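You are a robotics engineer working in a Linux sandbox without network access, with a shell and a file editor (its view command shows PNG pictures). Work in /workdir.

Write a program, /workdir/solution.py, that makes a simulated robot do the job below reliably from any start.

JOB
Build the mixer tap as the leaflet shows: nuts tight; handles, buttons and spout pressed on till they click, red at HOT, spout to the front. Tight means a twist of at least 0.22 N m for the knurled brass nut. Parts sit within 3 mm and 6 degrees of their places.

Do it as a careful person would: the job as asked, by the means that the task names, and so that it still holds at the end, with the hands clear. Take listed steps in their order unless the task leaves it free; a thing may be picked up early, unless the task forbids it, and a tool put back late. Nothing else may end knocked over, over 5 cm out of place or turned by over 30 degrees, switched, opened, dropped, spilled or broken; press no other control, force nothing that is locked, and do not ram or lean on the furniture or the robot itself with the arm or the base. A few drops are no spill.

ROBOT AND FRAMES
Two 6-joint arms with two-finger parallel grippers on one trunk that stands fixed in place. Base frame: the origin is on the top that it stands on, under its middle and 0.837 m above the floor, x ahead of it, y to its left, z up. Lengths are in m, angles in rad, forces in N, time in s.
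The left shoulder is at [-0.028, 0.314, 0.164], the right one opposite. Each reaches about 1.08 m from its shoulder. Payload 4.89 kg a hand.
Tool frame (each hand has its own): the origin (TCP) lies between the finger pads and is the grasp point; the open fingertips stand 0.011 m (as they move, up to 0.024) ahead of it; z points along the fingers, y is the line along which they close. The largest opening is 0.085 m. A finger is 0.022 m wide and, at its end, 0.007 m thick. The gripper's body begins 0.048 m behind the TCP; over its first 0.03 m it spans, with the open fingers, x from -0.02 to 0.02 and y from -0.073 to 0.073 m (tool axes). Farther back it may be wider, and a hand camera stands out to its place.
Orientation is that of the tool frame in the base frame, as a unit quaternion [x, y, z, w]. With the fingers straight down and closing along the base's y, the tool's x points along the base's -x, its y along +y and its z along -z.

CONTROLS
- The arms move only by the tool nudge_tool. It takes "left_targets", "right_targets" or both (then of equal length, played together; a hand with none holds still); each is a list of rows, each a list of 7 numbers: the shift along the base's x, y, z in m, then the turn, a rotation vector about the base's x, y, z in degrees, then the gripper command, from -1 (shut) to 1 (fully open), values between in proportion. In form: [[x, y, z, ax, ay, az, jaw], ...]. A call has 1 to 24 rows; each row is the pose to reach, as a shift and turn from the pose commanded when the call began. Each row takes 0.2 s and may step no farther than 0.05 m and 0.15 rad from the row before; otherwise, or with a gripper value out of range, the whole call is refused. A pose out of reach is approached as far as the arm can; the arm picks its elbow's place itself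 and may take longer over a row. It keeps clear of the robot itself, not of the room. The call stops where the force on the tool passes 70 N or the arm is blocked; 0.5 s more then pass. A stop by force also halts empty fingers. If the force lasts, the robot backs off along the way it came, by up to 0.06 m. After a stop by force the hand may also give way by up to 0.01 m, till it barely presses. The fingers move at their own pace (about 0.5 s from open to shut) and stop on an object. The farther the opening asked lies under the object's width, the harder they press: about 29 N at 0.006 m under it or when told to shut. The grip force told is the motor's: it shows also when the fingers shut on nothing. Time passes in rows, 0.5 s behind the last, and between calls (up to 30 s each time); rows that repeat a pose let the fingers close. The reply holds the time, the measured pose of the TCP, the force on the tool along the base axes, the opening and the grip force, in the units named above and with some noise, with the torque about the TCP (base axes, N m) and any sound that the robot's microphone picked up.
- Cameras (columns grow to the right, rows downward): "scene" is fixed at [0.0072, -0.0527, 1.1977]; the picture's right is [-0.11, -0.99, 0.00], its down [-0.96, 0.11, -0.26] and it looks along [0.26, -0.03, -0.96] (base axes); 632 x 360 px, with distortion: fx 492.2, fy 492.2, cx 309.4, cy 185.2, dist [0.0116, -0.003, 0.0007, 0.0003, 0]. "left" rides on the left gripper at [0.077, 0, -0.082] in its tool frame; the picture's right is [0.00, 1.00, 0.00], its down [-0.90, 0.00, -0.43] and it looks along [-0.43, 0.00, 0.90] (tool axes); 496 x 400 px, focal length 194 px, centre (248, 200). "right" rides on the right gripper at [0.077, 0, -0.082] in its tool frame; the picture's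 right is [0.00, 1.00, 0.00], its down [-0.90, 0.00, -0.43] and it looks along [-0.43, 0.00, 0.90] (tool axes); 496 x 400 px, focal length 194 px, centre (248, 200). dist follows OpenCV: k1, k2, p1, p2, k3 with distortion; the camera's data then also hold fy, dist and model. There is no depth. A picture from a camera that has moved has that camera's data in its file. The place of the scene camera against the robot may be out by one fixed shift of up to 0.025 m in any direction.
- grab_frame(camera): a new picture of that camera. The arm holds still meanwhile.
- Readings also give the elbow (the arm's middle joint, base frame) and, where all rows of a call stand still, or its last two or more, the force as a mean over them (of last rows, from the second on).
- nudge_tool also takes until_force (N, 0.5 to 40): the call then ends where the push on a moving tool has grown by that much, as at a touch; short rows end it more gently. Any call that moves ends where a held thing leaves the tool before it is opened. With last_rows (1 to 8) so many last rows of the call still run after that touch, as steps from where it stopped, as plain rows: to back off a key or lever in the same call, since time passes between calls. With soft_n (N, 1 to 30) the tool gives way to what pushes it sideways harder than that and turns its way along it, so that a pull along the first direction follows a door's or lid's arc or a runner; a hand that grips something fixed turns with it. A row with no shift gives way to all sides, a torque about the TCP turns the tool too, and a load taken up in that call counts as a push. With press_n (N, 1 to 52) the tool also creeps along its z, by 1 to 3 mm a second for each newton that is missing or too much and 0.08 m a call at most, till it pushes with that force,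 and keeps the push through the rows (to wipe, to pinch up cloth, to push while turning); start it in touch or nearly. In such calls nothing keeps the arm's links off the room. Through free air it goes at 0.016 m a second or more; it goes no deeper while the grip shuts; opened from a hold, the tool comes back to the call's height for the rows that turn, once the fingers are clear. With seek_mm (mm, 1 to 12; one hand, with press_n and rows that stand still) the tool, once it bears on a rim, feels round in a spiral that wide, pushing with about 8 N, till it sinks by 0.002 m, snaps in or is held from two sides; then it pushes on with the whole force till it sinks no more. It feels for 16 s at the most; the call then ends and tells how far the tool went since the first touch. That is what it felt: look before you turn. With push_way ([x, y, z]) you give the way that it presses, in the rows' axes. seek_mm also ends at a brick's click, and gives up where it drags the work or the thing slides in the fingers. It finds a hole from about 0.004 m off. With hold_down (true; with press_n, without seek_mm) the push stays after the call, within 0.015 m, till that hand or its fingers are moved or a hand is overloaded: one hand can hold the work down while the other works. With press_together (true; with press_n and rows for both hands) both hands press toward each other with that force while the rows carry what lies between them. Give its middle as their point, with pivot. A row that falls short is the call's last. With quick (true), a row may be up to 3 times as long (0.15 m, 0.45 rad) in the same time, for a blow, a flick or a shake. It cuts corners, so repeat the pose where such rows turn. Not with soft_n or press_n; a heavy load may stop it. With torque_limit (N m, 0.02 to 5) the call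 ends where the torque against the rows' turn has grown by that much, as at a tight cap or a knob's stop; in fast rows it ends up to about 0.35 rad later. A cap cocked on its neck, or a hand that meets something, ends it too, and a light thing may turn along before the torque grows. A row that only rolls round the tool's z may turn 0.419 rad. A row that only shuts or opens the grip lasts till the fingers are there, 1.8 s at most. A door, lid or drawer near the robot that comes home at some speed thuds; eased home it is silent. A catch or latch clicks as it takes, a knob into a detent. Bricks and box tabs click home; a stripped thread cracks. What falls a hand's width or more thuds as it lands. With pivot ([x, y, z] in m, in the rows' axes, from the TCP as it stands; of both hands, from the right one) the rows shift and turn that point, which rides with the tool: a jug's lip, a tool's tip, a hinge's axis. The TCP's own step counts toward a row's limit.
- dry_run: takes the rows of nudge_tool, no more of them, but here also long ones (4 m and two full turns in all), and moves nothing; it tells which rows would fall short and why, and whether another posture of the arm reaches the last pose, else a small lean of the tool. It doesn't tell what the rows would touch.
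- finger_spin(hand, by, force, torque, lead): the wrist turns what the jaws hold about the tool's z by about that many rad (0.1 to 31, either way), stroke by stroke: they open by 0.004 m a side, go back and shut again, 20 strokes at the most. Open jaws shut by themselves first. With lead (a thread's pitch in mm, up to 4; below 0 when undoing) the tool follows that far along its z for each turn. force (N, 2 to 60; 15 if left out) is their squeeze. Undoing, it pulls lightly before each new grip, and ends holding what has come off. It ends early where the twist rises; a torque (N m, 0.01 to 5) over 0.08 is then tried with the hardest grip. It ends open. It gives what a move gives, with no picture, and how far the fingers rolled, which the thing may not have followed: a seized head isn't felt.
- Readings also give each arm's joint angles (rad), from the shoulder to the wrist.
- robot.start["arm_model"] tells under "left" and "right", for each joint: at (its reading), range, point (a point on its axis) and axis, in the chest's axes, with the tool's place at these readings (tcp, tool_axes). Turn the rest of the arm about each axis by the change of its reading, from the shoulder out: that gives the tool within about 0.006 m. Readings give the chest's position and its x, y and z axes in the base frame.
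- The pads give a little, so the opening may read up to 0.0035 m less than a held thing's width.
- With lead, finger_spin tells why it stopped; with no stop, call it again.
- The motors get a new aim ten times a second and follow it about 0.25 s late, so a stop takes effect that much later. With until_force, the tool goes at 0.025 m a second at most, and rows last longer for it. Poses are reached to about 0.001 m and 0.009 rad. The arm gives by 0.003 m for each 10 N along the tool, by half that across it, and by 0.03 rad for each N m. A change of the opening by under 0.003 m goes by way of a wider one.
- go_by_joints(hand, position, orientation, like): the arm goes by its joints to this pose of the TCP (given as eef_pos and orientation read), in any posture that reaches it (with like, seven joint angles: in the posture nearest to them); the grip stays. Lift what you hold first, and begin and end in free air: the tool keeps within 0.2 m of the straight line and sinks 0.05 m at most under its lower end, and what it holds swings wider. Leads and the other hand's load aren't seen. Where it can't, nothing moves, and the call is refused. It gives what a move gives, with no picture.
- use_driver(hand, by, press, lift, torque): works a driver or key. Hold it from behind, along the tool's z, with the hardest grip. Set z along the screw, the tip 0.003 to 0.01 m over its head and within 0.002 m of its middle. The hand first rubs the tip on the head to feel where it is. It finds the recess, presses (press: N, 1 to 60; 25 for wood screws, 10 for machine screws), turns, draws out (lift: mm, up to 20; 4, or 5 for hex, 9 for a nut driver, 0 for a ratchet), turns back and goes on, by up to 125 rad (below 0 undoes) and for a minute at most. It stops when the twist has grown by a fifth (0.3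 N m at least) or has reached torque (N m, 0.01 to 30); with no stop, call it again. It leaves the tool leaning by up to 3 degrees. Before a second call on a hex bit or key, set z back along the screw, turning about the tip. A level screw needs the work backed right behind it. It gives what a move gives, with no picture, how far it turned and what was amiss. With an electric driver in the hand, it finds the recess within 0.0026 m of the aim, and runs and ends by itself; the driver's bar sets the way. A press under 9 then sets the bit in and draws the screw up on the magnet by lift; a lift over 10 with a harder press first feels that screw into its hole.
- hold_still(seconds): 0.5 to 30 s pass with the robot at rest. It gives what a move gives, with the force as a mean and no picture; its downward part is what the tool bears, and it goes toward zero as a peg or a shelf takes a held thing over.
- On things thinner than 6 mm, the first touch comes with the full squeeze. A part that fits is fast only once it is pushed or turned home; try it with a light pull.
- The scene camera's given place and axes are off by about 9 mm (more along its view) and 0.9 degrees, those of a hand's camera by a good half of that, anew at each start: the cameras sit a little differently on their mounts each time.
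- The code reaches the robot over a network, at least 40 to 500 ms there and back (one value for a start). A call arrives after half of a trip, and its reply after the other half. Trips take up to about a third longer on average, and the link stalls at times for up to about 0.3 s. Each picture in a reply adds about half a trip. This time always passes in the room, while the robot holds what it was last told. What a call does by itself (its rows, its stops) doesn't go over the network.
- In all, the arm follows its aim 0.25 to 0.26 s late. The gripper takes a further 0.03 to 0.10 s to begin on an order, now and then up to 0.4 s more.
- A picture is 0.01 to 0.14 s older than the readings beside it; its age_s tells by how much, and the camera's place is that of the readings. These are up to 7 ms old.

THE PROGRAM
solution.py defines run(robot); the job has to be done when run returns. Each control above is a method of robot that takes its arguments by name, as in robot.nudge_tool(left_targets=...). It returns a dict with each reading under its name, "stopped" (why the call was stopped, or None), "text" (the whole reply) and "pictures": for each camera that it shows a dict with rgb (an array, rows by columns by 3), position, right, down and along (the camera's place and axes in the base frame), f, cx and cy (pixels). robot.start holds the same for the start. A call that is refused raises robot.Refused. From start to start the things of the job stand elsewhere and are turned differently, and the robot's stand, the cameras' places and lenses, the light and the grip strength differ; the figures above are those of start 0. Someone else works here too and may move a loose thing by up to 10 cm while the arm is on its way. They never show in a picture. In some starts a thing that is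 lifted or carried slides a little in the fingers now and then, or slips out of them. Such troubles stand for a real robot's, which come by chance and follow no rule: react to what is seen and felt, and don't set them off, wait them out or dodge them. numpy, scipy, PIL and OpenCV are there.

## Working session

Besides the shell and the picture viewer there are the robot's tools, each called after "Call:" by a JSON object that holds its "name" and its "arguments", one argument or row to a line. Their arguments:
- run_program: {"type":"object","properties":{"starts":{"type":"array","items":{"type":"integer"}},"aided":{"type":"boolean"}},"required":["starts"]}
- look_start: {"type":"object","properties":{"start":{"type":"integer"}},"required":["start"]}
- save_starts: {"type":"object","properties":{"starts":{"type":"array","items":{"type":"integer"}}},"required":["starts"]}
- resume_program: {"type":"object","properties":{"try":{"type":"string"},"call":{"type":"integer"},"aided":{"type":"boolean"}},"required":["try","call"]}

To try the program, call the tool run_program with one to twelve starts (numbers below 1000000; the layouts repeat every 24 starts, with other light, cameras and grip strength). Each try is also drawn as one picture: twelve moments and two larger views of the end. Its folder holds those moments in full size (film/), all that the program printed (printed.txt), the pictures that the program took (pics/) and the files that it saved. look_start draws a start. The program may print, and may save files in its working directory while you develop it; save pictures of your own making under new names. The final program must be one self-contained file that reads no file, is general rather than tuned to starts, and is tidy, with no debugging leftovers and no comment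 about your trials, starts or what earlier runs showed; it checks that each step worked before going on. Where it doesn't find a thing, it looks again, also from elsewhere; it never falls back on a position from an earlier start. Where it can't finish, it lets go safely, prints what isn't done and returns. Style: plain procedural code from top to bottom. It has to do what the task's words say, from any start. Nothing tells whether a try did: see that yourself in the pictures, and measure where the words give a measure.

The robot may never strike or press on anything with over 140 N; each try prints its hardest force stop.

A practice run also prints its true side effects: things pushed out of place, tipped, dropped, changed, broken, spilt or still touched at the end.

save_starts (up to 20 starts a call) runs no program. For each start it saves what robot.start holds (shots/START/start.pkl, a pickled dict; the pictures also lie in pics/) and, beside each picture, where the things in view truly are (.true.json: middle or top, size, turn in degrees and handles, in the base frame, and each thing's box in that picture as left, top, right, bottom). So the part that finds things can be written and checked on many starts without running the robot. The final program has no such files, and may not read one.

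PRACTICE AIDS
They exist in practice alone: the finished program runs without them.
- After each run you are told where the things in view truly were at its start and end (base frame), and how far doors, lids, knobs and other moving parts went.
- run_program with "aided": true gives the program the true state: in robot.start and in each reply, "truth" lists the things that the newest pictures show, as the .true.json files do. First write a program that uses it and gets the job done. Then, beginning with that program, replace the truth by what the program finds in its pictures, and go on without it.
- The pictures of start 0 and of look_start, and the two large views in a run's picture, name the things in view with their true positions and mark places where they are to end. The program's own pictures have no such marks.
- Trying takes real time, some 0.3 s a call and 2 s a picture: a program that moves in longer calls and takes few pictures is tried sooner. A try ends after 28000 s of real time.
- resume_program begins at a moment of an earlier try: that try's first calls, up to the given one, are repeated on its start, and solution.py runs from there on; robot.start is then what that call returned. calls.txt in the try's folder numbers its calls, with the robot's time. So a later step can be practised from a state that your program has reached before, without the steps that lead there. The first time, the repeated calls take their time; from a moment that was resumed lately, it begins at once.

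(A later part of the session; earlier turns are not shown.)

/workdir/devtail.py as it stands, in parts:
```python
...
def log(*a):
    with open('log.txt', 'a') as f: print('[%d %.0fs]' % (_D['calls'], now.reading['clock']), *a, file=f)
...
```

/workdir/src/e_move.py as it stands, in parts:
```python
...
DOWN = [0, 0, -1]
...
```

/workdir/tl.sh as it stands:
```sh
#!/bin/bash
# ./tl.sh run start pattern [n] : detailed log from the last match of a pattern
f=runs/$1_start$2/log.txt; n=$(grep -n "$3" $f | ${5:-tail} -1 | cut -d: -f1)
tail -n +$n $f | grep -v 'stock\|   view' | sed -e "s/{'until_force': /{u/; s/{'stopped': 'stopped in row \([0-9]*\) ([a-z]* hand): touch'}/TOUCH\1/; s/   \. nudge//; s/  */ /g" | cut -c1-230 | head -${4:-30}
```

Call:
{"name": "run_program", "arguments": {
  "starts": [313,317,318,319,320,321,322,324,325,326,328,329],
  "aided": true
}}

```text
start 313: the program ran to its end; ended at 1455 s after 686 calls; force stops 0; side effects: none; picture: runs/035_start313/film.png
truly, at the start (base frame, m): mixer body middle [0.341, -0.046, 0.029], turned -104.0 degrees; orange seal middle [0.198, -0.285, 0.022], turned -90.0 degrees; orange seal middle [0.198, -0.345, 0.022], turned -90.0 degrees; orange seal middle [0.198, -0.405, 0.022], turned -90.0 degrees; valve cartridge middle [0.329, -0.212, 0.026], turned 28.0 degrees; bell cover middle [0.452, -0.318, 0.017], turned -64.0 degrees; valve cartridge middle [0.203, -0.169, 0.026], turned 86.0 degrees; bell cover middle [0.487, -0.507, 0.017], turned -51.0 degrees; riser pipe middle [0.393, -0.38, 0.061], turned -90.0 degrees; coil spring middle [0.113, -0.303, 0.012], turned 90.0 degrees; black collar middle [0.14, -0.584, 0.005], turned 176.0 degrees; knurled brass nut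 middle [0.141, -0.205, 0.007], turned -156.0 degrees; knurled brass nut middle [0.253, -0.313, 0.017], turned 8.0 degrees; knurled brass nut middle [0.457, -0.215, 0.007], turned 18.0 degrees; cross handle middle [0.328, -0.441, 0.025], turned -90.0 degrees; red button middle [0.198, -0.465, 0.024], turned -90.0 degrees
truly, at the end (base frame, m): mixer body middle [0.34, -0.046, 0.029], turned -105.0 degrees; bell cover middle [0.36, 0.027, 0.065], turned -54.0 degrees; coil spring middle [0.056, -0.3, 0.012], turned 96.0 degrees; black collar middle [0.14, -0.584, 0.005], turned 176.0 degrees; red button middle [0.236, -0.41, 0.024], turned -80.0 degrees; cross handle middle [0.36, 0.027, 0.097], turned -15.0 degrees; blue button middle [0.246, -0.469, 0.024], turned -80.0 degrees; blue parts board middle [0.322, -0.335, 0.022], turned -80.0 degrees; sink plug middle [0.055, -0.675, 0.014], turned -90.0 degrees; top counter drawer middle [0.087, -0.314, -0.152], slid to 0.0 (shut 0.0, open 0.38); sponge middle [-0.06, -0.675, 0.016]; cleaner spray bottle middle [0.06, -0.785, 0.084], turned -20.0 degrees; cleaner spray trigger middle [0.02, -0.77, 0.177], turned to -0.0 degrees (shut 0.0, open 22.0); cleaner spray head middle [0.042, -0.778, 0.116], turned -20.0 degrees; mug middle [-0.062, -0.778, 0.048], turned 70.0 degrees
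truly, parts that move: top counter drawer slides from 0 (shut) to 380 (open) mm: 0 at the start, 0 to 0 on the way, 0 at the end; cleaner spray trigger turns from 0 (shut) to 22 (open) degrees: -0 at the start, -0 to -0 on the way, -0 at the end
CRASH

start 317: the program ran to its end; ended at 1392 s after 751 calls; force stops 0; side effects: none; picture: runs/035_start317/film.png
truly, at the start (base frame, m): mixer body middle [0.337, -0.049, 0.028], turned -89.0 degrees; orange seal middle [0.248, -0.235, 0.022], turned -90.0 degrees; orange seal middle [0.248, -0.295, 0.022], turned -90.0 degrees; orange seal middle [0.248, -0.355, 0.022], turned -90.0 degrees; valve cartridge middle [0.499, -0.162, 0.026], turned 76.0 degrees; bell cover middle [0.463, -0.014, 0.017], turned 46.0 degrees; valve cartridge middle [0.344, -0.178, 0.016], turned 8.0 degrees; bell cover middle [0.24, -0.021, 0.017], turned -6.0 degrees; riser pipe middle [0.443, -0.33, 0.061], turned -90.0 degrees; coil spring middle [0.193, -0.46, 0.03], turned 63.0 degrees; black collar middle [0.186, -0.258, 0.005], turned -80.0 degrees; knurled brass nut middle [0.224, -0.101, 0.007], turned 156.0 degrees; knurled brass nut middle [0.506, -0.33, 0.007], turned -54.0 degrees; knurled brass nut middle [0.556, -0.463, 0.007], turned -118.0 degrees; cross handle middle [0.359, -0.376, 0.025], turned 107.0 degrees; red button middle [0.248, -0.415, 0.024], turned -90.0 degrees
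truly, at the end (base frame, m): mixer body middle [0.337, -0.049, 0.028], turned -89.0 degrees; valve cartridge middle [0.336, 0.027, 0.074], turned 26.0 degrees; bell cover middle [0.463, -0.014, 0.017], turned 46.0 degrees; bell cover middle [0.24, -0.021, 0.017], turned -6.0 degrees; riser pipe middle [0.338, -0.049, 0.099], turned -75.0 degrees; black collar middle [0.186, -0.258, 0.005], turned -80.0 degrees; knurled brass nut middle [0.171, -0.019, 0.007], turned 170.0 degrees; knurled brass nut middle [0.556, -0.463, 0.007], turned -118.0 degrees; cross handle middle [0.378, -0.47, 0.025], turned -90.0 degrees; swan neck middle [0.443, -0.434, 0.072], turned 0.0 degrees; checked cloth middle [0.262, 0.263, 0.01]
Stopped, as the nut does not go down to its seat. Not done: nut at HOT, nut at COLD, nut in the middle, cover at HOT, cover at COLD, handle at HOT, handle at COLD, red button at HOT, blue button at COLD, spring in the middle, collar in the middle, spout in the middle

start 318: the program ran to its end; ended at 1901 s after 970 calls; force stops 0; side effects: mixer neck is still touched; picture: runs/035_start318/film.png
truly, at the start (base frame, m): mixer body middle [0.224, -0.008, 0.028], turned 112.0 degrees; orange seal middle [0.247, -0.235, 0.022], turned -90.0 degrees; orange seal middle [0.247, -0.295, 0.022], turned -90.0 degrees; orange seal middle [0.247, -0.355, 0.022], turned -90.0 degrees; valve cartridge middle [0.306, -0.39, 0.036], turned -73.0 degrees; bell cover middle [0.193, -0.473, 0.022], turned 179.0 degrees; valve cartridge middle [0.515, -0.167, 0.026], turned 125.0 degrees; bell cover middle [0.494, -0.517, 0.017], turned -87.0 degrees; riser pipe middle [0.442, -0.33, 0.061], turned -90.0 degrees; coil spring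 middle [0.498, -0.405, 0.03], turned 139.0 degrees; black collar middle [0.316, -0.531, 0.005], turned -74.0 degrees; knurled brass nut middle [0.19, -0.316, 0.007], turned 123.0 degrees; knurled brass nut middle [0.422, -0.063, 0.007], turned -27.0 degrees; knurled brass nut middle [0.448, -0.14, 0.007], turned -100.0 degrees; cross handle middle [0.377, -0.391, 0.025], turned -90.0 degrees; red button middle [0.247, -0.415, 0.024], turned -90.0 degrees
truly, at the end (base frame, m): mixer body middle [0.224, -0.007, 0.028], turned 112.0 degrees; bell cover middle [0.195, 0.062, 0.063], turned -59.0 degrees; bell cover middle [0.252, -0.077, 0.063], turned -27.0 degrees; riser pipe middle [0.224, -0.007, 0.099], turned -90.0 degrees; coil spring middle [0.225, -0.006, 0.093], turned -165.0 degrees; black collar middle [0.225, -0.008, 0.128], turned 31.0 degrees; knurled brass nut middle [0.224, -0.007, 0.056], turned 139.0 degrees; cross handle middle [0.195, 0.063, 0.095], turned 22.0 degrees; red button middle [0.252, -0.078, 0.11], turned -75.0 degrees; cross handle middle [0.253, -0.078, 0.095], turned 22.0 degrees; blue button middle [0.195, 0.063, 0.11], turned 30.0 degrees; swan neck middle [0.277, 0.012, 0.191], turned 110.0 degrees; checked cloth middle [0.262, 0.263, 0.01]; tap nozzle middle [0.541, 0.368, 0.211], turned to -0.0 degrees (shut 0.0, open 28.0); tap hose middle [0.645, 0.361, 0.346], turned to -0.0 degrees (shut 0.0, open 22.0); blue parts board middle [0.345, -0.355, 0.022], turned -90.0 degrees
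truly, parts that move: tap nozzle turns from 0 (shut) to 28 (open) degrees: -0 at the start, -0 to -0 on the way, -0 at the end; tap hose turns from 0 (shut) to 22 (open) degrees: -0 at the start, -0 to -0 on the way, -0 at the end
CRASH

start 319: the program ran to its end; ended at 1226 s after 627 calls; force stops 0; side effects: none; picture: runs/035_start319/film.png
truly, at the start (base frame, m): mixer body middle [0.423, -0.061, 0.028], turned -59.0 degrees; orange seal middle [0.247, -0.235, 0.022], turned -90.0 degrees; orange seal middle [0.247, -0.295, 0.022], turned -90.0 degrees; valve cartridge middle [0.274, -0.002, 0.026], turned -45.0 degrees; bell cover middle [0.377, -0.24, 0.027], turned -90.0 degrees; valve cartridge middle [0.509, -0.305, 0.026], turned 50.0 degrees; bell cover middle [0.513, -0.491, 0.017], turned -128.0 degrees; riser pipe middle [0.442, -0.33, 0.061], turned -90.0 degrees; coil spring middle [0.192, -0.3, 0.03], turned 8.0 degrees; black collar middle [0.19, -0.393, 0.005], turned -54.0 degrees; knurled brass nut middle [0.215, -0.124, 0.007], turned -103.0 degrees; knurled brass nut middle [0.495, -0.372, 0.007], turned -127.0 degrees; knurled brass nut middle [0.211, -0.528, 0.007], turned -39.0 degrees; cross handle middle [0.387, -0.399, 0.025], turned 174.0 degrees; red button middle [0.247, -0.415, 0.024], turned -90.0 degrees; cross handle middle [0.392, -0.494, 0.025], turned 170.0 degrees
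truly, at the end (base frame, m): mixer body middle [0.423, -0.061, 0.028], turned -59.0 degrees; valve cartridge middle [0.383, 0.005, 0.074], turned -30.0 degrees; bell cover middle [0.383, 0.004, 0.063], turned -60.0 degrees; bell cover middle [0.462, -0.125, 0.063], turned -82.0 degrees; riser pipe middle [0.423, -0.06, 0.099], turned -75.0 degrees; coil spring middle [0.192, -0.3, 0.03], turned 8.0 degrees; black collar middle [0.19, -0.393, 0.005], turned -54.0 degrees; knurled brass nut middle [0.423, -0.061, 0.056], turned -16.0 degrees; cross handle middle [0.387, -0.399, 0.025], turned 174.0 degrees; red button middle [0.247, -0.415, 0.024], turned -90.0 degrees; cross handle middle [0.392, -0.494, 0.025], turned 170.0 degrees; blue button middle [0.247, -0.475, 0.024], turned -90.0 degrees; swan neck middle [0.442, -0.434, 0.072], turned 0.0 degrees; checked cloth middle [0.262, 0.263, 0.01]; tap nozzle middle [0.541, 0.368, 0.211], turned to -0.0 degrees (shut 0.0, open 28.0); tap hose middle [0.645, 0.361, 0.346], turned to -0.0 degrees (shut 0.0, open 22.0)
truly, parts that move: tap nozzle turns from 0 (shut) to 28 (open) degrees: -0 at the start, -0 to -0 on the way, -0 at the end; tap hose turns from 0 (shut) to 22 (open) degrees: -0 at the start, -0 to -0 on the way, -0 at the end
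Stopped, as something is in the way of the hand. Not done: handle at HOT, handle at COLD, red button at HOT, blue button at COLD, spring in the middle, collar in the middle, spout in the middle

start 320: the program ran to its end; ended at 1580 s after 750 calls; force stops 0; side effects: none; picture: runs/035_start320/film.png
truly, at the start (base frame, m): mixer body middle [0.288, 0.097, 0.028], turned -34.0 degrees; orange seal middle [0.247, -0.185, 0.022], turned -90.0 degrees; orange seal middle [0.247, -0.245, 0.022], turned -90.0 degrees; orange seal middle [0.247, -0.305, 0.022], turned -90.0 degrees; valve cartridge middle [0.532, -0.393, 0.009], turned 51.0 degrees; bell cover middle [0.19, -0.349, 0.017], turned 70.0 degrees; valve cartridge middle [0.517, -0.28, 0.026], turned -146.0 degrees; bell cover middle [0.193, -0.146, 0.017], turned -111.0 degrees; riser pipe middle [0.442, -0.28, 0.061], turned -90.0 degrees; coil spring middle [0.447, -0.49, 0.03], turned -159.0 degrees; black collar middle [0.312, -0.367, 0.015], turned -90.0 degrees; knurled brass nut middle [0.289, -0.156, 0.017], turned 88.0 degrees; knurled brass nut middle [0.365, -0.159, 0.017], turned -154.0 degrees; knurled brass nut middle [0.468, 0.07, 0.007], turned -39.0 degrees; cross handle middle [0.377, -0.341, 0.025], turned -90.0 degrees; red button middle [0.247, -0.365, 0.024], turned -90.0 degrees
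truly, at the end (base frame, m): mixer body middle [0.288, 0.096, 0.028], turned -34.0 degrees; bell cover middle [0.351, 0.054, 0.063], turned 86.0 degrees; bell cover middle [0.225, 0.138, 0.063], turned -93.0 degrees; riser pipe middle [0.288, 0.096, 0.099], turned -46.0 degrees; coil spring middle [0.287, 0.097, 0.093], turned -68.0 degrees; black collar middle [0.287, 0.095, 0.128], turned -16.0 degrees; knurled brass nut middle [0.288, 0.096, 0.056], turned -44.0 degrees; cross handle middle [0.225, 0.138, 0.096], turned -34.0 degrees; red button middle [0.224, 0.138, 0.112], turned -60.0 degrees; cross handle middle [0.351, 0.054, 0.096], turned -34.0 degrees; blue button middle [0.351, 0.054, 0.11], turned -18.0 degrees; swan neck middle [0.259, 0.053, 0.196], turned -34.0 degrees; checked cloth middle [0.262, 0.313, 0.01]; tap nozzle middle [0.541, 0.418, 0.211], turned to -0.0 degrees (shut 0.0, open 28.0); tap hose middle [0.645, 0.411, 0.346], turned to -0.0 degrees (shut 0.0, open 22.0); tap lever middle [0.659, 0.405, 0.123], turned to 0.0 degrees (shut 0.0, open 90.0)
truly, parts that move: tap nozzle turns from 0 (shut) to 28 (open) degrees: -0 at the start, -0 to -0 on the way, -0 at the end; tap hose turns from 0 (shut) to 22 (open) degrees: -0 at the start, -0 to -0 on the way, -0 at the end; tap lever turns from 0 (shut) to 90 (open) degrees: 0 at the start, 0 to 0 on the way, 0 at the end
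The tap is built.

start 321: the program ran to its end; ended at 1041 s after 627 calls; force stops 0; side effects: mixer nut2 is still touched; picture: runs/035_start321/film.png
truly, at the start (base frame, m): mixer body middle [0.315, 0.0, 0.028], turned -4.0 degrees; orange seal middle [0.247, -0.355, 0.022], turned -90.0 degrees; valve cartridge middle [0.472, -0.175, 0.026], turned 114.0 degrees; bell cover middle [0.352, -0.213, 0.027], turned -134.0 degrees; valve cartridge middle [0.481, -0.117, 0.026], turned 12.0 degrees; bell cover middle [0.502, -0.335, 0.017], turned 145.0 degrees; riser pipe middle [0.442, -0.33, 0.061], turned -90.0 degrees; coil spring middle [0.187, -0.48, 0.03], turned 17.0 degrees; black collar middle [0.592, -0.389, 0.005], turned -137.0 degrees; knurled brass nut middle [0.19, -0.403, 0.007], turned 174.0 degrees; cross handle middle [0.377, -0.391, 0.025], turned -90.0 degrees; red button middle [0.247, -0.415, 0.024], turned -90.0 degrees; cross handle middle [0.377, -0.47, 0.025], turned -90.0 degrees; blue button middle [0.247, -0.475, 0.024], turned -90.0 degrees; swan neck middle [0.442, -0.434, 0.072], turned 0.0 degrees; cleaner spray head middle [0.092, -0.729, 0.116], turned -20.0 degrees
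truly, at the end (base frame, m): mixer body middle [0.314, 0.0, 0.028], turned -4.0 degrees; bell cover middle [0.352, -0.213, 0.027], turned -134.0 degrees; bell cover middle [0.502, -0.335, 0.017], turned 145.0 degrees; riser pipe middle [0.314, 0.0, 0.099], turned -77.0 degrees; coil spring middle [0.187, -0.48, 0.03], turned 17.0 degrees; knurled brass nut middle [0.133, -0.343, 0.018], turned 123.0 degrees; red button middle [0.247, -0.415, 0.024], turned -90.0 degrees; blue button middle [0.247, -0.475, 0.024], turned -90.0 degrees; swan neck middle [0.442, -0.434, 0.072], turned 0.0 degrees; checked cloth middle [0.262, 0.263, 0.01]; tap nozzle middle [0.541, 0.368, 0.211], turned to -0.0 degrees (shut 0.0, open 28.0); tap lever middle [0.659, 0.355, 0.123], turned to 0.0 degrees (shut 0.0, open 90.0)
truly, parts that move: tap nozzle turns from 0 (shut) to 28 (open) degrees: -0 at the start, -0 to -0 on the way, -0 at the end; tap lever turns from 0 (shut) to 90 (open) degrees: 0 at the start, 0 to 0 on the way, 0 at the end
Stopped, as something is in the way of the hand. Not done: nut in the middle, cover at HOT, cover at COLD, handle at HOT, handle at COLD, red button at HOT, blue button at COLD, spring in the middle, collar in the middle, spout in the middle

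start 322: the program ran to its end; ended at 1900 s after 1022 calls; force stops 0; side effects: mixer handle1 is still touched; mixer blue is still touched; picture: runs/035_start322/film.png
truly, at the start (base frame, m): mixer body middle [0.329, 0.029, 0.028], turned -178.0 degrees; orange seal middle [0.247, -0.235, 0.022], turned -90.0 degrees; orange seal middle [0.247, -0.295, 0.022], turned -90.0 degrees; orange seal middle [0.247, -0.355, 0.022], turned -90.0 degrees; valve cartridge middle [0.502, -0.386, 0.026], turned -10.0 degrees; bell cover middle [0.506, -0.224, 0.017], turned -12.0 degrees; valve cartridge middle [0.185, -0.322, 0.026], turned 139.0 degrees; bell cover middle [0.32, -0.074, 0.017], turned -88.0 degrees; riser pipe middle [0.442, -0.33, 0.061], turned -90.0 degrees; coil spring middle [0.199, -0.224, 0.03], turned -165.0 degrees; black collar middle [0.486, -0.307, 0.01], turned 9.0 degrees; knurled brass nut middle [0.191, -0.505, 0.007], turned 44.0 degrees; knurled brass nut middle [0.467, -0.15, 0.007], turned -101.0 degrees; knurled brass nut middle [0.209, -0.135, 0.007], turned -102.0 degrees; cross handle middle [0.377, -0.391, 0.025], turned -90.0 degrees; red button middle [0.247, -0.415, 0.024], turned -90.0 degrees
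truly, at the end (base frame, m): mixer body middle [0.328, 0.029, 0.028], turned -178.0 degrees; bell cover middle [0.404, 0.032, 0.063], turned 19.0 degrees; bell cover middle [0.251, 0.027, 0.063], turned 53.0 degrees; riser pipe middle [0.328, 0.029, 0.099], turned -46.0 degrees; coil spring middle [0.199, -0.224, 0.03], turned -165.0 degrees; black collar middle [0.487, -0.308, 0.01], turned 10.0 degrees; knurled brass nut middle [0.328, 0.029, 0.056], turned 70.0 degrees; cross handle middle [0.404, 0.031, 0.096], turned 2.0 degrees; red button middle [0.404, 0.031, 0.11], turned -14.0 degrees; cross handle middle [0.252, 0.027, 0.096], turned 2.0 degrees; blue button middle [0.253, 0.033, 0.116], turned -60.0 degrees; swan neck middle [0.443, -0.435, 0.072], turned 0.0 degrees; checked cloth middle [0.262, 0.263, 0.01]; mixer tap leaflet middle [0.645, -0.115, 0.133], turned -90.0 degrees; blue parts board middle [0.345, -0.356, 0.022], turned -90.0 degrees; top counter drawer middle [0.137, -0.264, -0.152], slid to 0.0 (shut 0.0, open 0.38)
truly, parts that move: top counter drawer slides from 0 (shut) to 380 (open) mm: 0 at the start, 0 to 0 on the way, 0 at the end
The nut at HOT was felt to seat, but does not show well.
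CRASH

start 324: the program ran to its end; ended at 1918 s after 854 calls; force stops 0; side effects: none; picture: runs/035_start324/film.png
truly, at the start (base frame, m): mixer body middle [0.257, -0.015, 0.028], turned -30.0 degrees; orange seal middle [0.248, -0.235, 0.022], turned -90.0 degrees; orange seal middle [0.248, -0.295, 0.022], turned -90.0 degrees; orange seal middle [0.248, -0.355, 0.022], turned -90.0 degrees; valve cartridge middle [0.201, -0.249, 0.026], turned -84.0 degrees; bell cover middle [0.481, -0.129, 0.017], turned -45.0 degrees; valve cartridge middle [0.256, -0.528, 0.026], turned -151.0 degrees; bell cover middle [0.336, -0.164, 0.017], turned -172.0 degrees; riser pipe middle [0.443, -0.33, 0.061], turned -90.0 degrees; coil spring middle [0.513, -0.256, 0.012], turned -90.0 degrees; black collar middle [0.197, -0.333, 0.005], turned 68.0 degrees; knurled brass nut middle [0.44, -0.021, 0.007], turned 51.0 degrees; knurled brass nut middle [0.53, -0.458, 0.007], turned 29.0 degrees; knurled brass nut middle [0.203, -0.387, 0.013], turned -175.0 degrees; cross handle middle [0.378, -0.391, 0.025], turned -90.0 degrees; red button middle [0.248, -0.415, 0.024], turned -90.0 degrees
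truly, at the end (base frame, m): mixer body middle [0.256, -0.015, 0.028], turned -30.0 degrees; bell cover middle [0.191, 0.023, 0.063], turned -60.0 degrees; bell cover middle [0.322, -0.054, 0.063], turned -142.0 degrees; riser pipe middle [0.256, -0.015, 0.099], turned -30.0 degrees; coil spring middle [0.513, -0.256, 0.012], turned -90.0 degrees; black collar middle [0.197, -0.333, 0.005], turned 68.0 degrees; knurled brass nut middle [0.256, -0.015, 0.056], turned 121.0 degrees; cross handle middle [0.19, 0.023, 0.096], turned -120.0 degrees; red button middle [0.19, 0.023, 0.11], turned -47.0 degrees; cross handle middle [0.322, -0.053, 0.096], turned -25.0 degrees; blue button middle [0.36, -0.04, 0.023], turned -110.0 degrees; swan neck middle [0.443, -0.435, 0.072], turned 0.0 degrees; checked cloth middle [0.262, 0.263, 0.01]
CRASH

start 325: the program ran to its end; ended at 1750 s after 968 calls; force stops 0; side effects: none; picture: runs/035_start325/film.png
truly, at the start (base frame, m): mixer body middle [0.281, -0.027, 0.028], turned 34.0 degrees; orange seal middle [0.243, -0.357, 0.022], turned -95.0 degrees; valve cartridge middle [0.526, -0.372, 0.009], turned -97.0 degrees; bell cover middle [0.495, -0.113, 0.017], turned -108.0 degrees; valve cartridge middle [0.381, -0.28, 0.036], turned -115.0 degrees; bell cover middle [0.491, -0.421, 0.017], turned -92.0 degrees; riser pipe middle [0.44, -0.347, 0.061], turned -95.0 degrees; coil spring middle [0.348, -0.218, 0.04], turned 165.0 degrees; black collar middle [0.301, -0.457, 0.015], turned 103.0 degrees; knurled brass nut middle [0.188, -0.341, 0.007], turned -54.0 degrees; knurled brass nut middle [0.298, -0.331, 0.017], turned 42.0 degrees; cross handle middle [0.37, -0.403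, 0.025], turned -95.0 degrees; red button middle [0.238, -0.416, 0.024], turned -95.0 degrees; cross handle middle [0.364, -0.482, 0.025], turned -95.0 degrees; blue button middle [0.234, -0.476, 0.024], turned -95.0 degrees; swan neck middle [0.431, -0.451, 0.072], turned -5.0 degrees
truly, at the end (base frame, m): mixer body middle [0.28, -0.026, 0.028], turned 34.0 degrees; bell cover middle [0.216, -0.069, 0.063], turned -120.0 degrees; bell cover middle [0.342, 0.017, 0.063], turned -33.0 degrees; riser pipe middle [0.279, -0.027, 0.099], turned -95.0 degrees; coil spring middle [0.348, -0.219, 0.04], turned 165.0 degrees; knurled brass nut middle [0.28, -0.026, 0.056], turned 5.0 degrees; cross handle middle [0.217, -0.069, 0.095], turned -55.0 degrees; red button middle [0.217, -0.069, 0.11], turned -74.0 degrees; cross handle middle [0.343, 0.017, 0.095], turned -56.0 degrees; swan neck middle [0.431, -0.451, 0.072], turned -5.0 degrees; checked cloth middle [0.262, 0.263, 0.01]; tap nozzle middle [0.541, 0.368, 0.211], turned to -0.0 degrees (shut 0.0, open 28.0); tap spout middle [0.699, 0.354, 0.238], turned to -0.0 degrees (shut 0.0, open 60.0)
truly, parts that move: tap nozzle turns from 0 (shut) to 28 (open) degrees: -0 at the start, -0 to -0 on the way, -0 at the end; tap lever turns from 0 (shut) to 90 (open) degrees: 0 at the start, 0 to 0 on the way, 0 at the end; top counter drawer slides from 0 (shut) to 380 (open) mm: 0 at the start, 0 to 0 on the way, 0 at the end; cleaner spray trigger turns from 0 (shut) to 22 (open) degrees: -0 at the start, -0 to -0 on the way, -0 at the end; tap spout turns from 0 (shut) to 60 (open) degrees: -0 at the start, -0 to -0 on the way, -0 at the end
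Stopped, as something is in the way of the hand. Not done: blue button at COLD, spring in the middle, collar in the middle, spout in the middle

start 326: the program ran to its end; ended at 1821 s after 896 calls; force stops 0; side effects: none; picture: runs/035_start326/film.png
truly, at the start (base frame, m): mixer body middle [0.327, -0.119, 0.028], turned -94.0 degrees; orange seal middle [0.247, -0.335, 0.022], turned -90.0 degrees; orange seal middle [0.247, -0.395, 0.022], turned -90.0 degrees; orange seal middle [0.247, -0.455, 0.022], turned -90.0 degrees; valve cartridge middle [0.489, -0.258, 0.026], turned -90.0 degrees; bell cover middle [0.333, -0.296, 0.024], turned 171.0 degrees; valve cartridge middle [0.487, -0.548, 0.027], turned -134.0 degrees; bell cover middle [0.445, -0.145, 0.017], turned 120.0 degrees; riser pipe middle [0.442, -0.43, 0.061], turned -90.0 degrees; coil spring middle [0.319, -0.636, 0.03], turned 132.0 degrees; black collar middle [0.23, -0.268, 0.005], turned 162.0 degrees; knurled brass nut middle [0.511, -0.362, 0.007], turned 23.0 degrees; knurled brass nut middle [0.518, -0.487, 0.007], turned -53.0 degrees; knurled brass nut middle [0.186, -0.529, 0.007], turned 119.0 degrees; cross handle middle [0.377, -0.491, 0.025], turned -90.0 degrees; red button middle [0.247, -0.515, 0.024], turned -90.0 degrees
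truly, at the end (base frame, m): mixer body middle [0.327, -0.119, 0.028], turned -94.0 degrees; bell cover middle [0.322, -0.194, 0.063], turned -159.0 degrees; valve cartridge middle [0.322, -0.195, 0.074], turned -74.0 degrees; bell cover middle [0.332, -0.043, 0.063], turned 135.0 degrees; riser pipe middle [0.327, -0.119, 0.099], turned -45.0 degrees; coil spring middle [0.319, -0.636, 0.03], turned 132.0 degrees; black collar middle [0.23, -0.268, 0.005], turned 162.0 degrees; knurled brass nut middle [0.327, -0.119, 0.056], turned -155.0 degrees; cross handle middle [0.332, -0.044, 0.096], turned -3.0 degrees; red button middle [0.247, -0.515, 0.024], turned -90.0 degrees; cross handle middle [0.367, -0.064, 0.029], turned 4.0 degrees; swan neck middle [0.442, -0.534, 0.072], turned 0.0 degrees; tap nozzle middle [0.541, 0.268, 0.211], turned to -0.0 degrees (shut 0.0, open 28.0); checked cloth middle [0.262, 0.163, 0.01]; tap hose middle [0.645, 0.261, 0.346], turned to -0.0 degrees (shut 0.0, open 22.0); tap lever middle [0.659, 0.255, 0.123], turned to 0.0 degrees (shut 0.0, open 90.0)
truly, parts that move: tap nozzle turns from 0 (shut) to 28 (open) degrees: -0 at the start, -0 to -0 on the way, -0 at the end; tap hose turns from 0 (shut) to 22 (open) degrees: -0 at the start, -0 to -0 on the way, -0 at the end; tap lever turns from 0 (shut) to 90 (open) degrees: 0 at the start, 0 to 0 on the way, 0 at the end
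Stopped, as the fingers did not get the handle. Not done: handle at COLD, red button at HOT, blue button at COLD, spring in the middle, collar in the middle, spout in the middle

start 328: the program ran to its end; ended at 1901 s after 968 calls; force stops 0; side effects: none; picture: runs/035_start328/film.png
truly, at the start (base frame, m): mixer body middle [0.212, -0.005, 0.028], turned -171.0 degrees; orange seal middle [0.248, -0.235, 0.022], turned -90.0 degrees; orange seal middle [0.248, -0.295, 0.022], turned -90.0 degrees; orange seal middle [0.248, -0.355, 0.022], turned -90.0 degrees; valve cartridge middle [0.418, -0.103, 0.026], turned -40.0 degrees; bell cover middle [0.484, -0.005, 0.017], turned 58.0 degrees; valve cartridge middle [0.437, -0.173, 0.026], turned 35.0 degrees; bell cover middle [0.507, -0.461, 0.017], turned 110.0 degrees; riser pipe middle [0.443, -0.33, 0.061], turned -90.0 degrees; coil spring middle [0.184, -0.488, 0.012], turned 95.0 degrees; black collar middle [0.189, -0.277, 0.005], turned -134.0 degrees; knurled brass nut middle [0.239, -0.164, 0.007], turned 25.0 degrees; knurled brass nut middle [0.493, -0.314, 0.007], turned -38.0 degrees; knurled brass nut middle [0.384, -0.156, 0.007], turned 88.0 degrees; cross handle middle [0.378, -0.391, 0.025], turned -90.0 degrees; red button middle [0.248, -0.415, 0.024], turned -90.0 degrees
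truly, at the end (base frame, m): mixer body middle [0.211, -0.004, 0.028], turned -171.0 degrees; bell cover middle [0.286, 0.007, 0.063], turned 58.0 degrees; bell cover middle [0.136, -0.016, 0.063], turned 77.0 degrees; riser pipe middle [0.212, -0.004, 0.099], turned -93.0 degrees; coil spring middle [0.212, -0.005, 0.093], turned 118.0 degrees; black collar middle [0.212, -0.004, 0.128], turned -119.0 degrees; knurled brass nut middle [0.211, -0.004, 0.056], turned -1.0 degrees; cross handle middle [0.136, -0.016, 0.096], turned 9.0 degrees; red button middle [0.287, 0.008, 0.11], turned -75.0 degrees; cross handle middle [0.287, 0.008, 0.096], turned 9.0 degrees; blue button middle [0.136, -0.016, 0.11], turned -91.0 degrees; swan neck middle [0.443, -0.441, 0.072], turned 0.0 degrees; blue parts board middle [0.346, -0.361, 0.022], turned -90.0 degrees; checked cloth middle [0.262, 0.263, 0.01]; tap nozzle middle [0.541, 0.368, 0.211], turned to -0.0 degrees (shut 0.0, open 28.0); cleaner spray head middle [0.092, -0.728, 0.116], turned -20.0 degrees
truly, parts that move: tap nozzle turns from 0 (shut) to 28 (open) degrees: -0 at the start, -0 to -0 on the way, -0 at the end
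CRASH

start 329: the program ran to its end; ended at 1558 s after 810 calls; force stops 0; side effects: none; picture: runs/035_start329/film.png
truly, at the start (base frame, m): mixer body middle [0.396, -0.096, 0.029], turned -101.0 degrees; orange seal middle [0.247, -0.455, 0.022], turned -90.0 degrees; valve cartridge middle [0.313, -0.438, 0.036], turned 27.0 degrees; bell cover middle [0.501, -0.367, 0.017], turned -76.0 degrees; valve cartridge middle [0.216, -0.286, 0.026], turned -142.0 degrees; bell cover middle [0.51, -0.531, 0.017], turned 161.0 degrees; riser pipe middle [0.442, -0.43, 0.061], turned -90.0 degrees; coil spring middle [0.352, -0.372, 0.04], turned -114.0 degrees; black collar middle [0.292, -0.507, 0.015], turned 171.0 degrees; knurled brass nut middle [0.478, -0.275, 0.007], turned -119.0 degrees; knurled brass nut middle [0.23, -0.221, 0.007], turned -49.0 degrees; knurled brass nut middle [0.197, -0.566, 0.007], turned -175.0 degrees; cross handle middle [0.377, -0.491, 0.025], turned -90.0 degrees; red button middle [0.247, -0.515, 0.024], turned -90.0 degrees; cross handle middle [0.377, -0.57, 0.025], turned -90.0 degrees; blue button middle [0.247, -0.575, 0.024], turned -90.0 degrees
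truly, at the end (base frame, m): mixer body middle [0.395, -0.097, 0.029], turned -102.0 degrees; orange seal middle [0.395, -0.097, 0.046], turned -61.0 degrees; valve cartridge middle [0.38, -0.172, 0.075], turned 42.0 degrees; bell cover middle [0.411, -0.023, 0.065], turned -30.0 degrees; valve cartridge middle [0.41, -0.023, 0.076], turned -142.0 degrees; bell cover middle [0.38, -0.171, 0.063], turned -154.0 degrees; riser pipe middle [0.395, -0.098, 0.1], turned -50.0 degrees; coil spring middle [0.352, -0.372, 0.04], turned -114.0 degrees; black collar middle [0.292, -0.507, 0.015], turned 171.0 degrees; knurled brass nut middle [0.41, -0.023, 0.057], turned -105.0 degrees; knurled brass nut middle [0.38, -0.171, 0.056], turned -62.0 degrees; knurled brass nut middle [0.395, -0.097, 0.056], turned -103.0 degrees; cross handle middle [0.359, -0.471, 0.025], turned 156.0 degrees; cross handle middle [0.41, -0.023, 0.097], turned -12.0 degrees; blue button middle [0.247, -0.575, 0.024], turned -90.0 degrees; swan neck middle [0.442, -0.534, 0.072], turned 0.0 degrees
truly, parts that move: tap nozzle turns from 0 (shut) to 28 (open) degrees: -0 at the start, -0 to -0 on the way, -0 at the end; tap lever turns from 0 (shut) to 90 (open) degrees: 0 at the start, 0 to 0 on the way, 0 at the end; tap spout turns from 0 (shut) to 60 (open) degrees: -0 at the start, -0 to -0 on the way, -0 at the end; top counter drawer slides from 0 (shut) to 380 (open) mm: 0 at the start, 0 to 0 on the way, 0 at the end
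Stopped, as no handle can be got hold of. Not done: handle at COLD, red button at HOT, blue button at COLD, spring in the middle, collar in the middle, spout in the middle
```

```bash
cd /workdir; cat > sm.sh <<'EOF'
#!/bin/bash
# ./sm.sh run [starts] : one line per start: steps with clock, troubles
r=$1; shift; S="$@"; [ -z "$S" ] && S=$(ls -d runs/${r}_start* | sed 's/.*start//')
for s in $S; do echo -n "$s: "; awk '/=====/{k=$4 ($5~/button/?"B":""); if(k!=last){t=$2; sub(/s\]/,"",t); printf "%s@%s ", substr(k,1,5), t}; last=k} /TROUBLE/{t=$2; sub(/s\]/,"",t); $1="";$2="";$3=""; gsub(/the | of | is | was /," "); gsub(/ +/," "); printf "<%s%s> ", t, substr($0,1,26)} /SURVEY/{printf "SV "} /SET DOWN/{printf "sd "} /Error/{printf "%s ", substr($0,1,60)} /END/{printf "END %s", $2}' runs/${r}_start$s/log.txt; echo; done
EOF
chmod +x sm.sh; ./sm.sh 035
```

```text
313: SV seal@98 cartr@244 riser@325 nut@392 tight@444 nut@542 <564 a part slipped out finger> tight@687 nut@785 tight@859 cover@958 handl@1071 <1080 handle not where it was> <1113 handle not where it was> <1210 handle not where it was> <1256 handle not where it was> <1285 something in way hand> <1322 something in way hand> <1356 something in way hand> redB@1428 <1453 red button not where it w> END _run(robot);AttributeError: 'int' object has no attribute 'astype' 
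317: SV seal@101 cartr@247 <316 fingers did not get cartr> sd riser@469 nut@509 <532 a part slipped out finger> <583 a part slipped out finger> <751 nut does not go down to i> sd <818 fingers did not get nut> <1010 nut does not go down to i> <1132 nut does not go down to i> sd <1201 a part slipped out finger> <1368 nut does not go down to i> sd END 1392s]
318: SV seal@94 cartr@233 riser@315 nut@358 tight@409 nut@500 tight@554 nut@653 tight@724 cover@858 <937 right arm held up on its > sd handl@1050 redB@1162 <1180 something in way hand> blueB@1296 sprin@1361 <1434 spring met no seat> <1469 spring met no seat> <1512 spring met no seat> sd colla@1619 spout@1672 <1695 a part slipped out finger> <1845 spout does not go down to> END _run(robot);    if now.reading['clock'] > _LIMIT: raise SystemError('tim SystemError: time is up 
319: SV seal@92 cartr@228 riser@302 nut@341 tight@390 nut@484 tight@534 nut@630 tight@695 cover@808 handl@921 <934 something in way hand> <974 something in way hand> <1014 something in way hand> <1054 something in way hand> <1094 something in way hand> <1135 something in way hand> <1176 something in way hand> <1215 something in way hand> END 1226s]
320: SV seal@96 cartr@235 sd sd riser@469 nut@513 tight@566 nut@669 tight@718 nut@816 tight@892 cover@997 handl@1126 redB@1246 blueB@1324 sprin@1373 colla@1466 spout@1514 END 1579s]
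321: SV seal@84 cartr@210 riser@280 <308 something in way hand> <399 riser does not go down to> <408 something in way hand> sd nut@478 tight@519 nut@617 tight@659 nut@752 <777 fingers did not get nut> <787 nut not where it was> <906 nut does not go down to i> sd <939 something in way hand> <961 something in way hand> <985 something in way hand> <1008 something in way hand> <1035 something in way hand> END 1041s]
322: SV seal@94 cartr@236 riser@336 nut@399 <420 a part slipped out finger> tight@494 SV nut@701 tight@762 nut@862 tight@925 cover@1041 <1062 a part slipped out finger> <1111 a part slipped out finger> sd sd sd sd <1395 no cover can be got hold > SV sd <1549 a part slipped out finger> handl@1630 redB@1760 <1788 fingers did not get red b> blueB@1861 END _run(robot);    if now.reading['clock'] > _LIMIT: raise SystemError('tim SystemError: time is up 
324: SV seal@104 cartr@261 riser@368 nut@415 tight@471 nut@567 tight@622 nut@726 sd tight@892 cover@1019 handl@1133 redB@1276 <1307 fingers did not get red b> blueB@1395 <1489 blue button has not staye> <1489 no blue button can be got> SV <1615 no blue button can be got> SV <1748 no blue button can be got> SV <1884 no blue button can be got> SV END _run(robot);    if now.reading['clock'] > _LIMIT: raise SystemError('tim SystemError: time is up 
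325: SV seal@88 <167 a part slipped out finger> cartr@273 sd sd <436 a part slipped out finger> riser@530 SV nut@659 tight@705 nut@799 tight@850 nut@943 sd tight@1080 cover@1182 handl@1367 redB@1476 <1493 something in way hand> <1551 a part slipped out finger> blueB@1621 <1648 fingers did not get blue > <1666 fingers did not get blue > <1684 fingers did not get blue > <1695 something in way hand> <1707 something in way hand> <1718 something in way hand> <1730 something in way hand> <1742 something in way hand> END 1750s]
326: SV seal@93 cartr@230 <259 something in way hand> <268 something in way hand> <277 something in way hand> sd <414 something in way hand> riser@496 nut@539 tight@590 nut@689 tight@749 nut@849 tight@921 cover@1051 sd handl@1203 <1231 a part slipped out finger> SV <1470 fingers did not get handl> <1521 fingers did not get handl> <1570 fingers did not get handl> <1617 fingers did not get handl> <1666 fingers did not get handl> <1716 fingers did not get handl> <1767 fingers did not get handl> <1815 fingers did not get handl> END 1821s]
328: SV seal@89 cartr@218 riser@296 nut@334 tight@379 nut@476 tight@519 nut@625 <776 nut does not go down to i> <915 nut does not go down to i> tight@1020 cover@1150 handl@1269 redB@1370 <1387 something in way hand> blueB@1495 sd sprin@1638 sd colla@1805 spout@1872 SV END _run(robot);    if now.reading['clock'] > _LIMIT: raise SystemError('tim SystemError: time is up 
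329: SV seal@87 cartr@217 riser@297 nut@344 <471 nut does not go down to i> tight@500 nut@593 <612 a part slipped out finger> tight@684 nut@773 tight@858 cover@967 handl@1081 <1156 a part slipped out finger> <1224 fingers did not get handl> <1270 fingers did not get handl> <1312 fingers did not get handl> <1384 fingers did not get handl> <1427 fingers did not get handl> <1497 fingers did not get handl> <1520 no handle can be got hold> END 1558s]
```

```bash
cd /workdir && cat > slips.py <<'EOF'
import sys,re,glob
for f in sorted(glob.glob(f'runs/{sys.argv[1]}_*/log.txt')):
    L=open(f).read().split('\n')
    for i,l in enumerate(L):
        if 'TROUBLE a part slipped' in l:
            j=max(k for k in range(i) if '] plan ' in L[k]); g=next((k for k in range(j,i) if '] load' in L[k]),None)
            t=lambda l:int(re.search(r' (\d+)s\]',l).group(1))
            pos=lambda l:re.search(r'\[ *(-?[\d.]+) +(-?[\d.]+) +(-?[\d.]+) *\] F',l).groups()
            print(f.split('/')[1][9:],t(l),' '.join(L[j].split()[3:8]),'| dt',t(l)-t(L[g]) if g else 'lift','calls',i-g-1 if g else 0,'from',pos(L[g-1]) if g else '', 'at',pos(L[i-1]),re.sub(r'.* w ','w ',L[i-1])[:60].replace("{'stopped': 'stopped in",''),'thud' in L[i-1], re.search(r'nudge \w+ (\d+)',L[i-1]).group(1))
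EOF
python3 slips.py 035; for s in 313 317 318 319 320 321 322 324 325 326 328 329; do echo -n "$s: "; grep refit_load runs/035_start$s/log.txt | sed -e 's/.*TRUTH-est//; s/tilt/t/; s/yaw.*//; s/[][]//g' | awk '{ if ($3<-1.5 || $5>6) printf "(%s %s %s t%s) ",$1,$2,$3,$5}'; echo; done
```

```text
313 564 nut left lean 0 [0, | dt 2 calls 1 from ('458.3', '-214.3', '46.1') at ('457.9', '-214.8', '110.') w 0.0    row 3 (left hand): the held  False 3
317 532 nut left lean 0 [0, | dt 6 calls 2 from ('223.9', '-100.1', '45.7') at ('339.4', '-14.2', '209.8') w 0.0001    row 11 (left hand): the h True 13
317 583 nut left lean 0 [0, | dt 2 calls 1 from ('504.8', '-329.5', '47.') at ('505.7', '-329.2', '110.3') w 0.0001    row 3 (left hand): the he False 3
317 1201 nut left lean 0 [0, | dt 3 calls 2 from ('157.2', '0.9', '46.4') at ('159.2', '2.4', '110.6') w 0.0    row 1 (left hand): the held  False 6
318 1695 spout right lean 0 [0, | dt 2 calls 1 from ('442.2', '-382.2', '105.6') at ('442.8', '-382.5', '161.3') w 0.0001    False 3
322 420 nut right lean 0 [0, | dt 4 calls 2 from ('207.9', '-134.4', '46.7') at ('327.5', '-32.', '186.8') w 0.0003    row 9 (right hand): the h True 14
322 1062 cover left lean 0 [0, | dt 5 calls 2 from ('506.9', '-223.3', '46.') at ('487.1', '-74.6', '217.3') w 0.0001    row 12 (left hand): the h True 19
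322 1111 cover left lean 0 [0, | dt 4 calls 2 from ('320.1', '-74.8', '46.4') at ('419.8', '2.2', '164.9') w 0.0004    row 8 (left hand): the he False 8
322 1549 cover right lean -135 [0.0035, | dt 5 calls 3 from ('392.8', '-107.', '54.6') at ('368.', '-124.5', '130.4') w 0.0    row 12 (right hand): the hel False 19
325 167 seal left lean 0 [0, | dt 4 calls 2 from ('247.9', '-297.1', '65.1') at ('267.3', '-70.', '111.5') w 0.0    row 10 (left hand): the held False 10
325 436 cartridge right lean 110 [0.0035, | dt 2 calls 2 from ('332.9', '-117.9', '47.7') at ('332.7', '-118.1', '170.5') w 0.0    False 5
325 1551 red button left lean 7 | dt 3 calls 2 from ('237.5', '-414.5', '67.1') at ('259.3', '-260.', '128.3') w 0.0    row 9 (left hand): the held  False 13
326 1231 handle right lean 7 [0, | dt 6 calls 2 from ('375.5', '-572.1', '63.1') at ('425.4', '-184.4', '174.8') w 0.0    row 19 (right hand): the hel True 24
329 612 nut right lean 0 [0, | dt lift calls 0 from  at ('230.7', '-220.3', '45.9') w 0.0    False 4
329 1156 handle right lean 7 [0, | dt 2 calls 1 from ('374.9', '-489.4', '64.') at ('374.2', '-488.9', '120.5') w 0.0    row 3 (right hand): the held False 3
313: (-63. -442.3 -109.8 t0) 
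317: (0.2 0.3 0.1 t180) (-0.7 -2.3 0.1 t180) (-1.3 -2.4 -0.1 t180) (-0.6 -0.7 0.6 t180) 
318: 
319: 
320: (-120.5 55.3 -39.3 t0) 
321: (-0.6 -0.2 -15.1 t0) (0.2 -0.1 -12.7 t0) (-0.3 -0.1 -11.9 t0) (-0.6 1.1 -4.3 t38) 
322: (-0.2 0.2 0.9 t7) 
324: (-121.9 48.2 -38.6 t0) 
325: (-0.5 -0.1 -0.5 t178) 
326: (-0.5 0.4 -11.1 t2) (-0.4 0.9 -11. t2) (-0. 0.4 -11.2 t3) (1.5 2.4 1.2 t7) 
328: (-0.4 -0.2 3.1 t15) (0.7 -0.8 0.4 t180) 
329: 
```

```bash
cd /workdir && grep -h "is_fast\|'heard'" runs/035_*/log.txt | sed -e "s/.*is_fast/is_fast/; s/.*'heard'/heard/" | sort | uniq -c; ./tl.sh 035 320 "===== spout" 70 head | cut -c1-200 | tail -n +14
```

```text
     11 heard: 'pop'}
     32 heard: 'snap'}
      4 heard: 'thud'}
      1 is_fast False clicked True False
      2 is_fast True clicked False False
      2 is_fast True clicked False True
     26 is_fast True clicked True True
[730 1538s] right 19 [304.1 121.6 246.5] F [0.1, 0.1, -2.1] w 0.016 
[732 1540s] refit_load score 0.62 [ 0.2 0. -0.2] turn [0. 0.2 0.1] 
[732 1540s] refit_tap 0.60 [-0. 0.3 0. ] -0.13
[732 1540s] guide 0.00 riser top-socket [0. 0. 0.] TRUTH-est [ 0.3 -0.1 0. ] tilt 0 yaw -46.0 
[733 1542s] right 3 [286.8 96.5 249.7] F [-0.4, 0.0, -0.8] w 0.016 
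[734 1544s] right 3 {u5} [287.6 96.2 237.9] F [-0.6, -0.4, -1.4] w 0.016 foot [ 0.1 0.1 161.6] 
[735 1545s] right 3 {u5} [287.4 95.8 229.1] F [-0.8, -1.2, -0.8] w 0.016 foot [ 0. -0.1 152.8] 
[736 1546s] right 2 [287.1 95.8 229.9] F [0.5, -1.3, -0.5] w 0.016 
[737 1551s] right 21 {u3.5} [287.5 95.6 211.4] F [-0.7, -0.9, -0.6] w 0.016 foot [ 0.2 -0.4 135.1] TOUCH19
[738 1553s] right 6 {'press_n': 12.0, 'push_way': [0, 0, -1]} [287.3 95.5 210.2] F [-2.9, -3.6, 10.3] w 0.016 foot [ -0.2 -0.6 133.9] {'heard': 'snap'}
[738 1553s] seated foot [ -0.2 -0.6 133.9] clicked True
[738 1553s] press_home
[739 1555s] right 6 {'press_n': 6.0, 'push_way': [0, 0, -1]} [287.3 95.5 210.2] F [-2.0, -5.3, 5.6] w 0.016 foot [ -0.2 -0.6 133.9] 
[740 1556s] right 1 [287.3 95.5 210.3] F [-2.3, -3.2, 1.0] w 0.016 
[741 1558s] right 9 {u2.5} [287.3 95.5 210.3] F [0.2, -0.3, 1.2] w 0.016 foot [ -0.2 -0.6 134. ] TOUCH3
[742 1559s] right 1 [287.3 95.5 210.3] F [-1.2, -2.1, -2.1] w 0.016 
[742 1559s] is_fast True clicked True True
[743 1560s] right 2 [287.6 95.9 210.4] F [0.8, -0.3, -0.4] w 0.0249 
[744 1561s] right 2 [287.6 95.9 210.4] F [-0.4, 0.8, 0.2] w 0.0249 
[745 1563s] right 3 [287.4 95.5 282.3] F [-0.2, 0.2, 0.5] w 0.0249 
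[747 1564s] refit_tap 0.62 [ 0.3 -0.3 0. ] 0.18
[747 1564s] colour 0.88 score 0.63 spout
[747 1564s] shows_seated True spout 1 score 0.63 dz 0.0 col 0.88
[747 1564s] PLACED spout 
[748 1572s] right 24 [ 481.5 -718.6 315.3] F [-0.5, 0.2, -0.4] w 0.0249 
[749 1576s] right 19 [-140.5 -918.9 328.1] F [0.6, 1.1, -0.2] w 0.0249 
[750 1579s] right 10 [-426.4 -677.5 333.3] F [-0.5, -0.5, -0.5] w 0.0249 
[750 1579s] END
```

```bash
cd /workdir && ./tl.sh 035 319 "===== handle" 16 head | cut -c1-220; grep "stock" runs/035_start319/log.txt | sed -n '1p;3p' | cut -c1-900; echo; ./tl.sh 035 329 "slipped" 30 tail | cut -c1-200;  grep "stock" runs/035_start329/log.txt | tail -7 | sed -e 's/.*\(.\{8\}handle[^)]*)\).*/\1/' 
```

```text
[471 921s] ===== handle 1
[471 921s] plan handle right lean 7 [0, 0] room 7.6 open 51 tilt 0 [ 391.8 -494.4 10. ] -> [383.2 5. 82. ]
[472 926s] right 14 [ 388.6 -494.7 106.4] F [-0.9, -0.7, 0.9] w 0.051 
[474 928s] colour 0.86 score 0.61 handle
[474 928s] closer [ 0.3 0.4 -0. ] TRUTH-est [-0.1 0.1 0.5] tilt 0 yaw 170.0
[475 929s] right 1 [ 389.7 -495.2 106.8] F [0.2, -0.4, -0.6] w 0.051 
[476 932s] right 14 {u5} [ 388.6 -495.6 52.2] F [-0.3, 0.6, -0.1] w 0.051 
[477 934s] right 3 {u5} [ 389.5 -496.2 45.6] F [0.4, -0.2, 1.5] w 0.051 TOUCH3
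[477 934s] TROUBLE something is in the way of the hand
[478 935s] right 3 [ 389.5 -495.6 109. ] F [-0.3, 0.8, -0.1] w 0.051 
[478 935s] LOOK ROUND [ 392.1 -494.1 24.5]
[479 937s] right 2 [ 359.5 -516.6 150.7] F [-0.2, 0.0, -0.5] w 0.051 
[482 942s] right 14 [ 415.4 -527.8 149. ] F [0.4, -0.6, 0.4] w 0.051 
[485 948s] right 19 [ 420.1 -503.1 175. ] F [0.0, 0.9, 0.3] w 0.051 
[486 952s] right 18 [ 424.9 -476.8 174.7] F [0.1, 0.4, 0.2] w 0.051 
[487 954s] right 5 [ 424.9 -471.5 157.6] F [-0.6, -0.1, -0.3] w 0.051 
[56 92s] stock [('seal', 247, -355, 22, 0), ('seal', 248, -295, 22, 0), ('seal', 248, -235, 22, 0), ('red button', 247, -415, 24, 0), ('blue button', 248, -475, 24, 0), ('nut', 215, -124, 8, 0), ('nut', 211, -528, 8, 0), ('nut', 495, -372, 8, 0), ('cartridge', 274, -2, 26, 0), ('cartridge', 509, -305, 26, 0), ('collar', 190, -393, 5, 0), ('riser', 443, -330, 61, 0), ('spout', 442, -433, 72, 0), ('handle', 387, -399, 24, 0), ('handle', 392, -494, 24, 0), ('spring', 193, -300, 30, 0), ('cover', 378, -240, 27, 0), ('cover', 513, -491, 17, 0), ('plate', 423, -61, 26, 0)] missing []
[513 1001s] stock [('spring', 193, -300, 30, 0), ('red button', 248, -415, 24, 0), ('blue button', 248, -475, 24, 0), ('collar', 190, -394, 5, 0), ('spout', 442, -433, 72, 0), ('handle', 387, -399, 24, 0), ('handle', 392, -494, 24, 0), ('plate', 422, -60, 26, 0)] missing []

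[642 1156s] TROUBLE a part slipped out of the fingers
[643 1158s] right 2 [ 374.2 -488.9 120.4] F [0.5, -0.5, 0.8] w 0.03 
[643 1158s] LOOK ROUND [ 374.2 -488.9 0. ]
[644 1159s] right 2 [ 346.1 -460.5 149.7] F [0.5, -0.6, -0.9] w 0.03 
[647 1163s] right 14 [ 345.2 -517.9 149.5] F [0.4, 0.3, -0.1] w 0.03 
[650 1169s] right 19 [ 385.3 -481.9 150.4] F [-0.5, 0.4, 1.1] w 0.03 
[651 1172s] right 9 [ 401.9 -460.3 149.9] F [0.2, -0.5, -0.5] w 0.03 
[654 1177s] right 18 [ 341.4 -487.6 151.2] F [0.0, 0.5, -0.7] w 0.03 
[655 1178s] right 2 [ 335.1 -488.9 150.3] F [-0.4, 1.0, -0.8] w 0.03 
[657 1179s] colour 0.66 score 0.65 spout
[657 1179s] colour 0.49 score 0.19 handle
[657 1179s] colour 0.59 score 0.19 handle
[657 1179s] colour 0.53 score 0.19 handle
[657 1179s] colour 0.50 score 0.30 handle
[657 1179s] colour 0.62 score 0.30 handle
[657 1179s] colour 0.43 score 0.30 handle
[657 1179s] colour 0.30 score 0.30 handle
[657 1179s] colour 0.64 score 0.30 handle
[657 1179s] colour 0.67 score 0.30 handle
[657 1179s] colour 0.62 score 0.30 handle
[657 1179s] colour 0.63 score 0.30 handle
[657 1179s] colour 0.64 score 0.30 handle
[657 1179s] colour 0.45 score 0.31 handle
[657 1179s] colour 0.27 score 0.30 handle
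[657 1179s] colour 0.43 score 0.30 handle
[657 1179s] colour 0.66 score 0.30 handle
[657 1179s] colour 0.51 score 0.30 handle
[657 1179s] colour 0.67 score 0.30 handle
[657 1179s] colour 0.72 score 0.30 handle
[657 1179s] colour 0.69 score 0.30 handle
, 0), ('handle', 345, -438, 26, 153)
, 0), ('handle', 348, -445, 25, 153)
, 0), ('handle', 349, -448, 30, 130)
, 0), ('handle', 352, -452, 25, 153)
, 0), ('handle', 354, -459, 25, 153)
, 0), ('handle', 356, -466, 26, 153)
, 0), ('handle', 359, -471, 25, 153)
```

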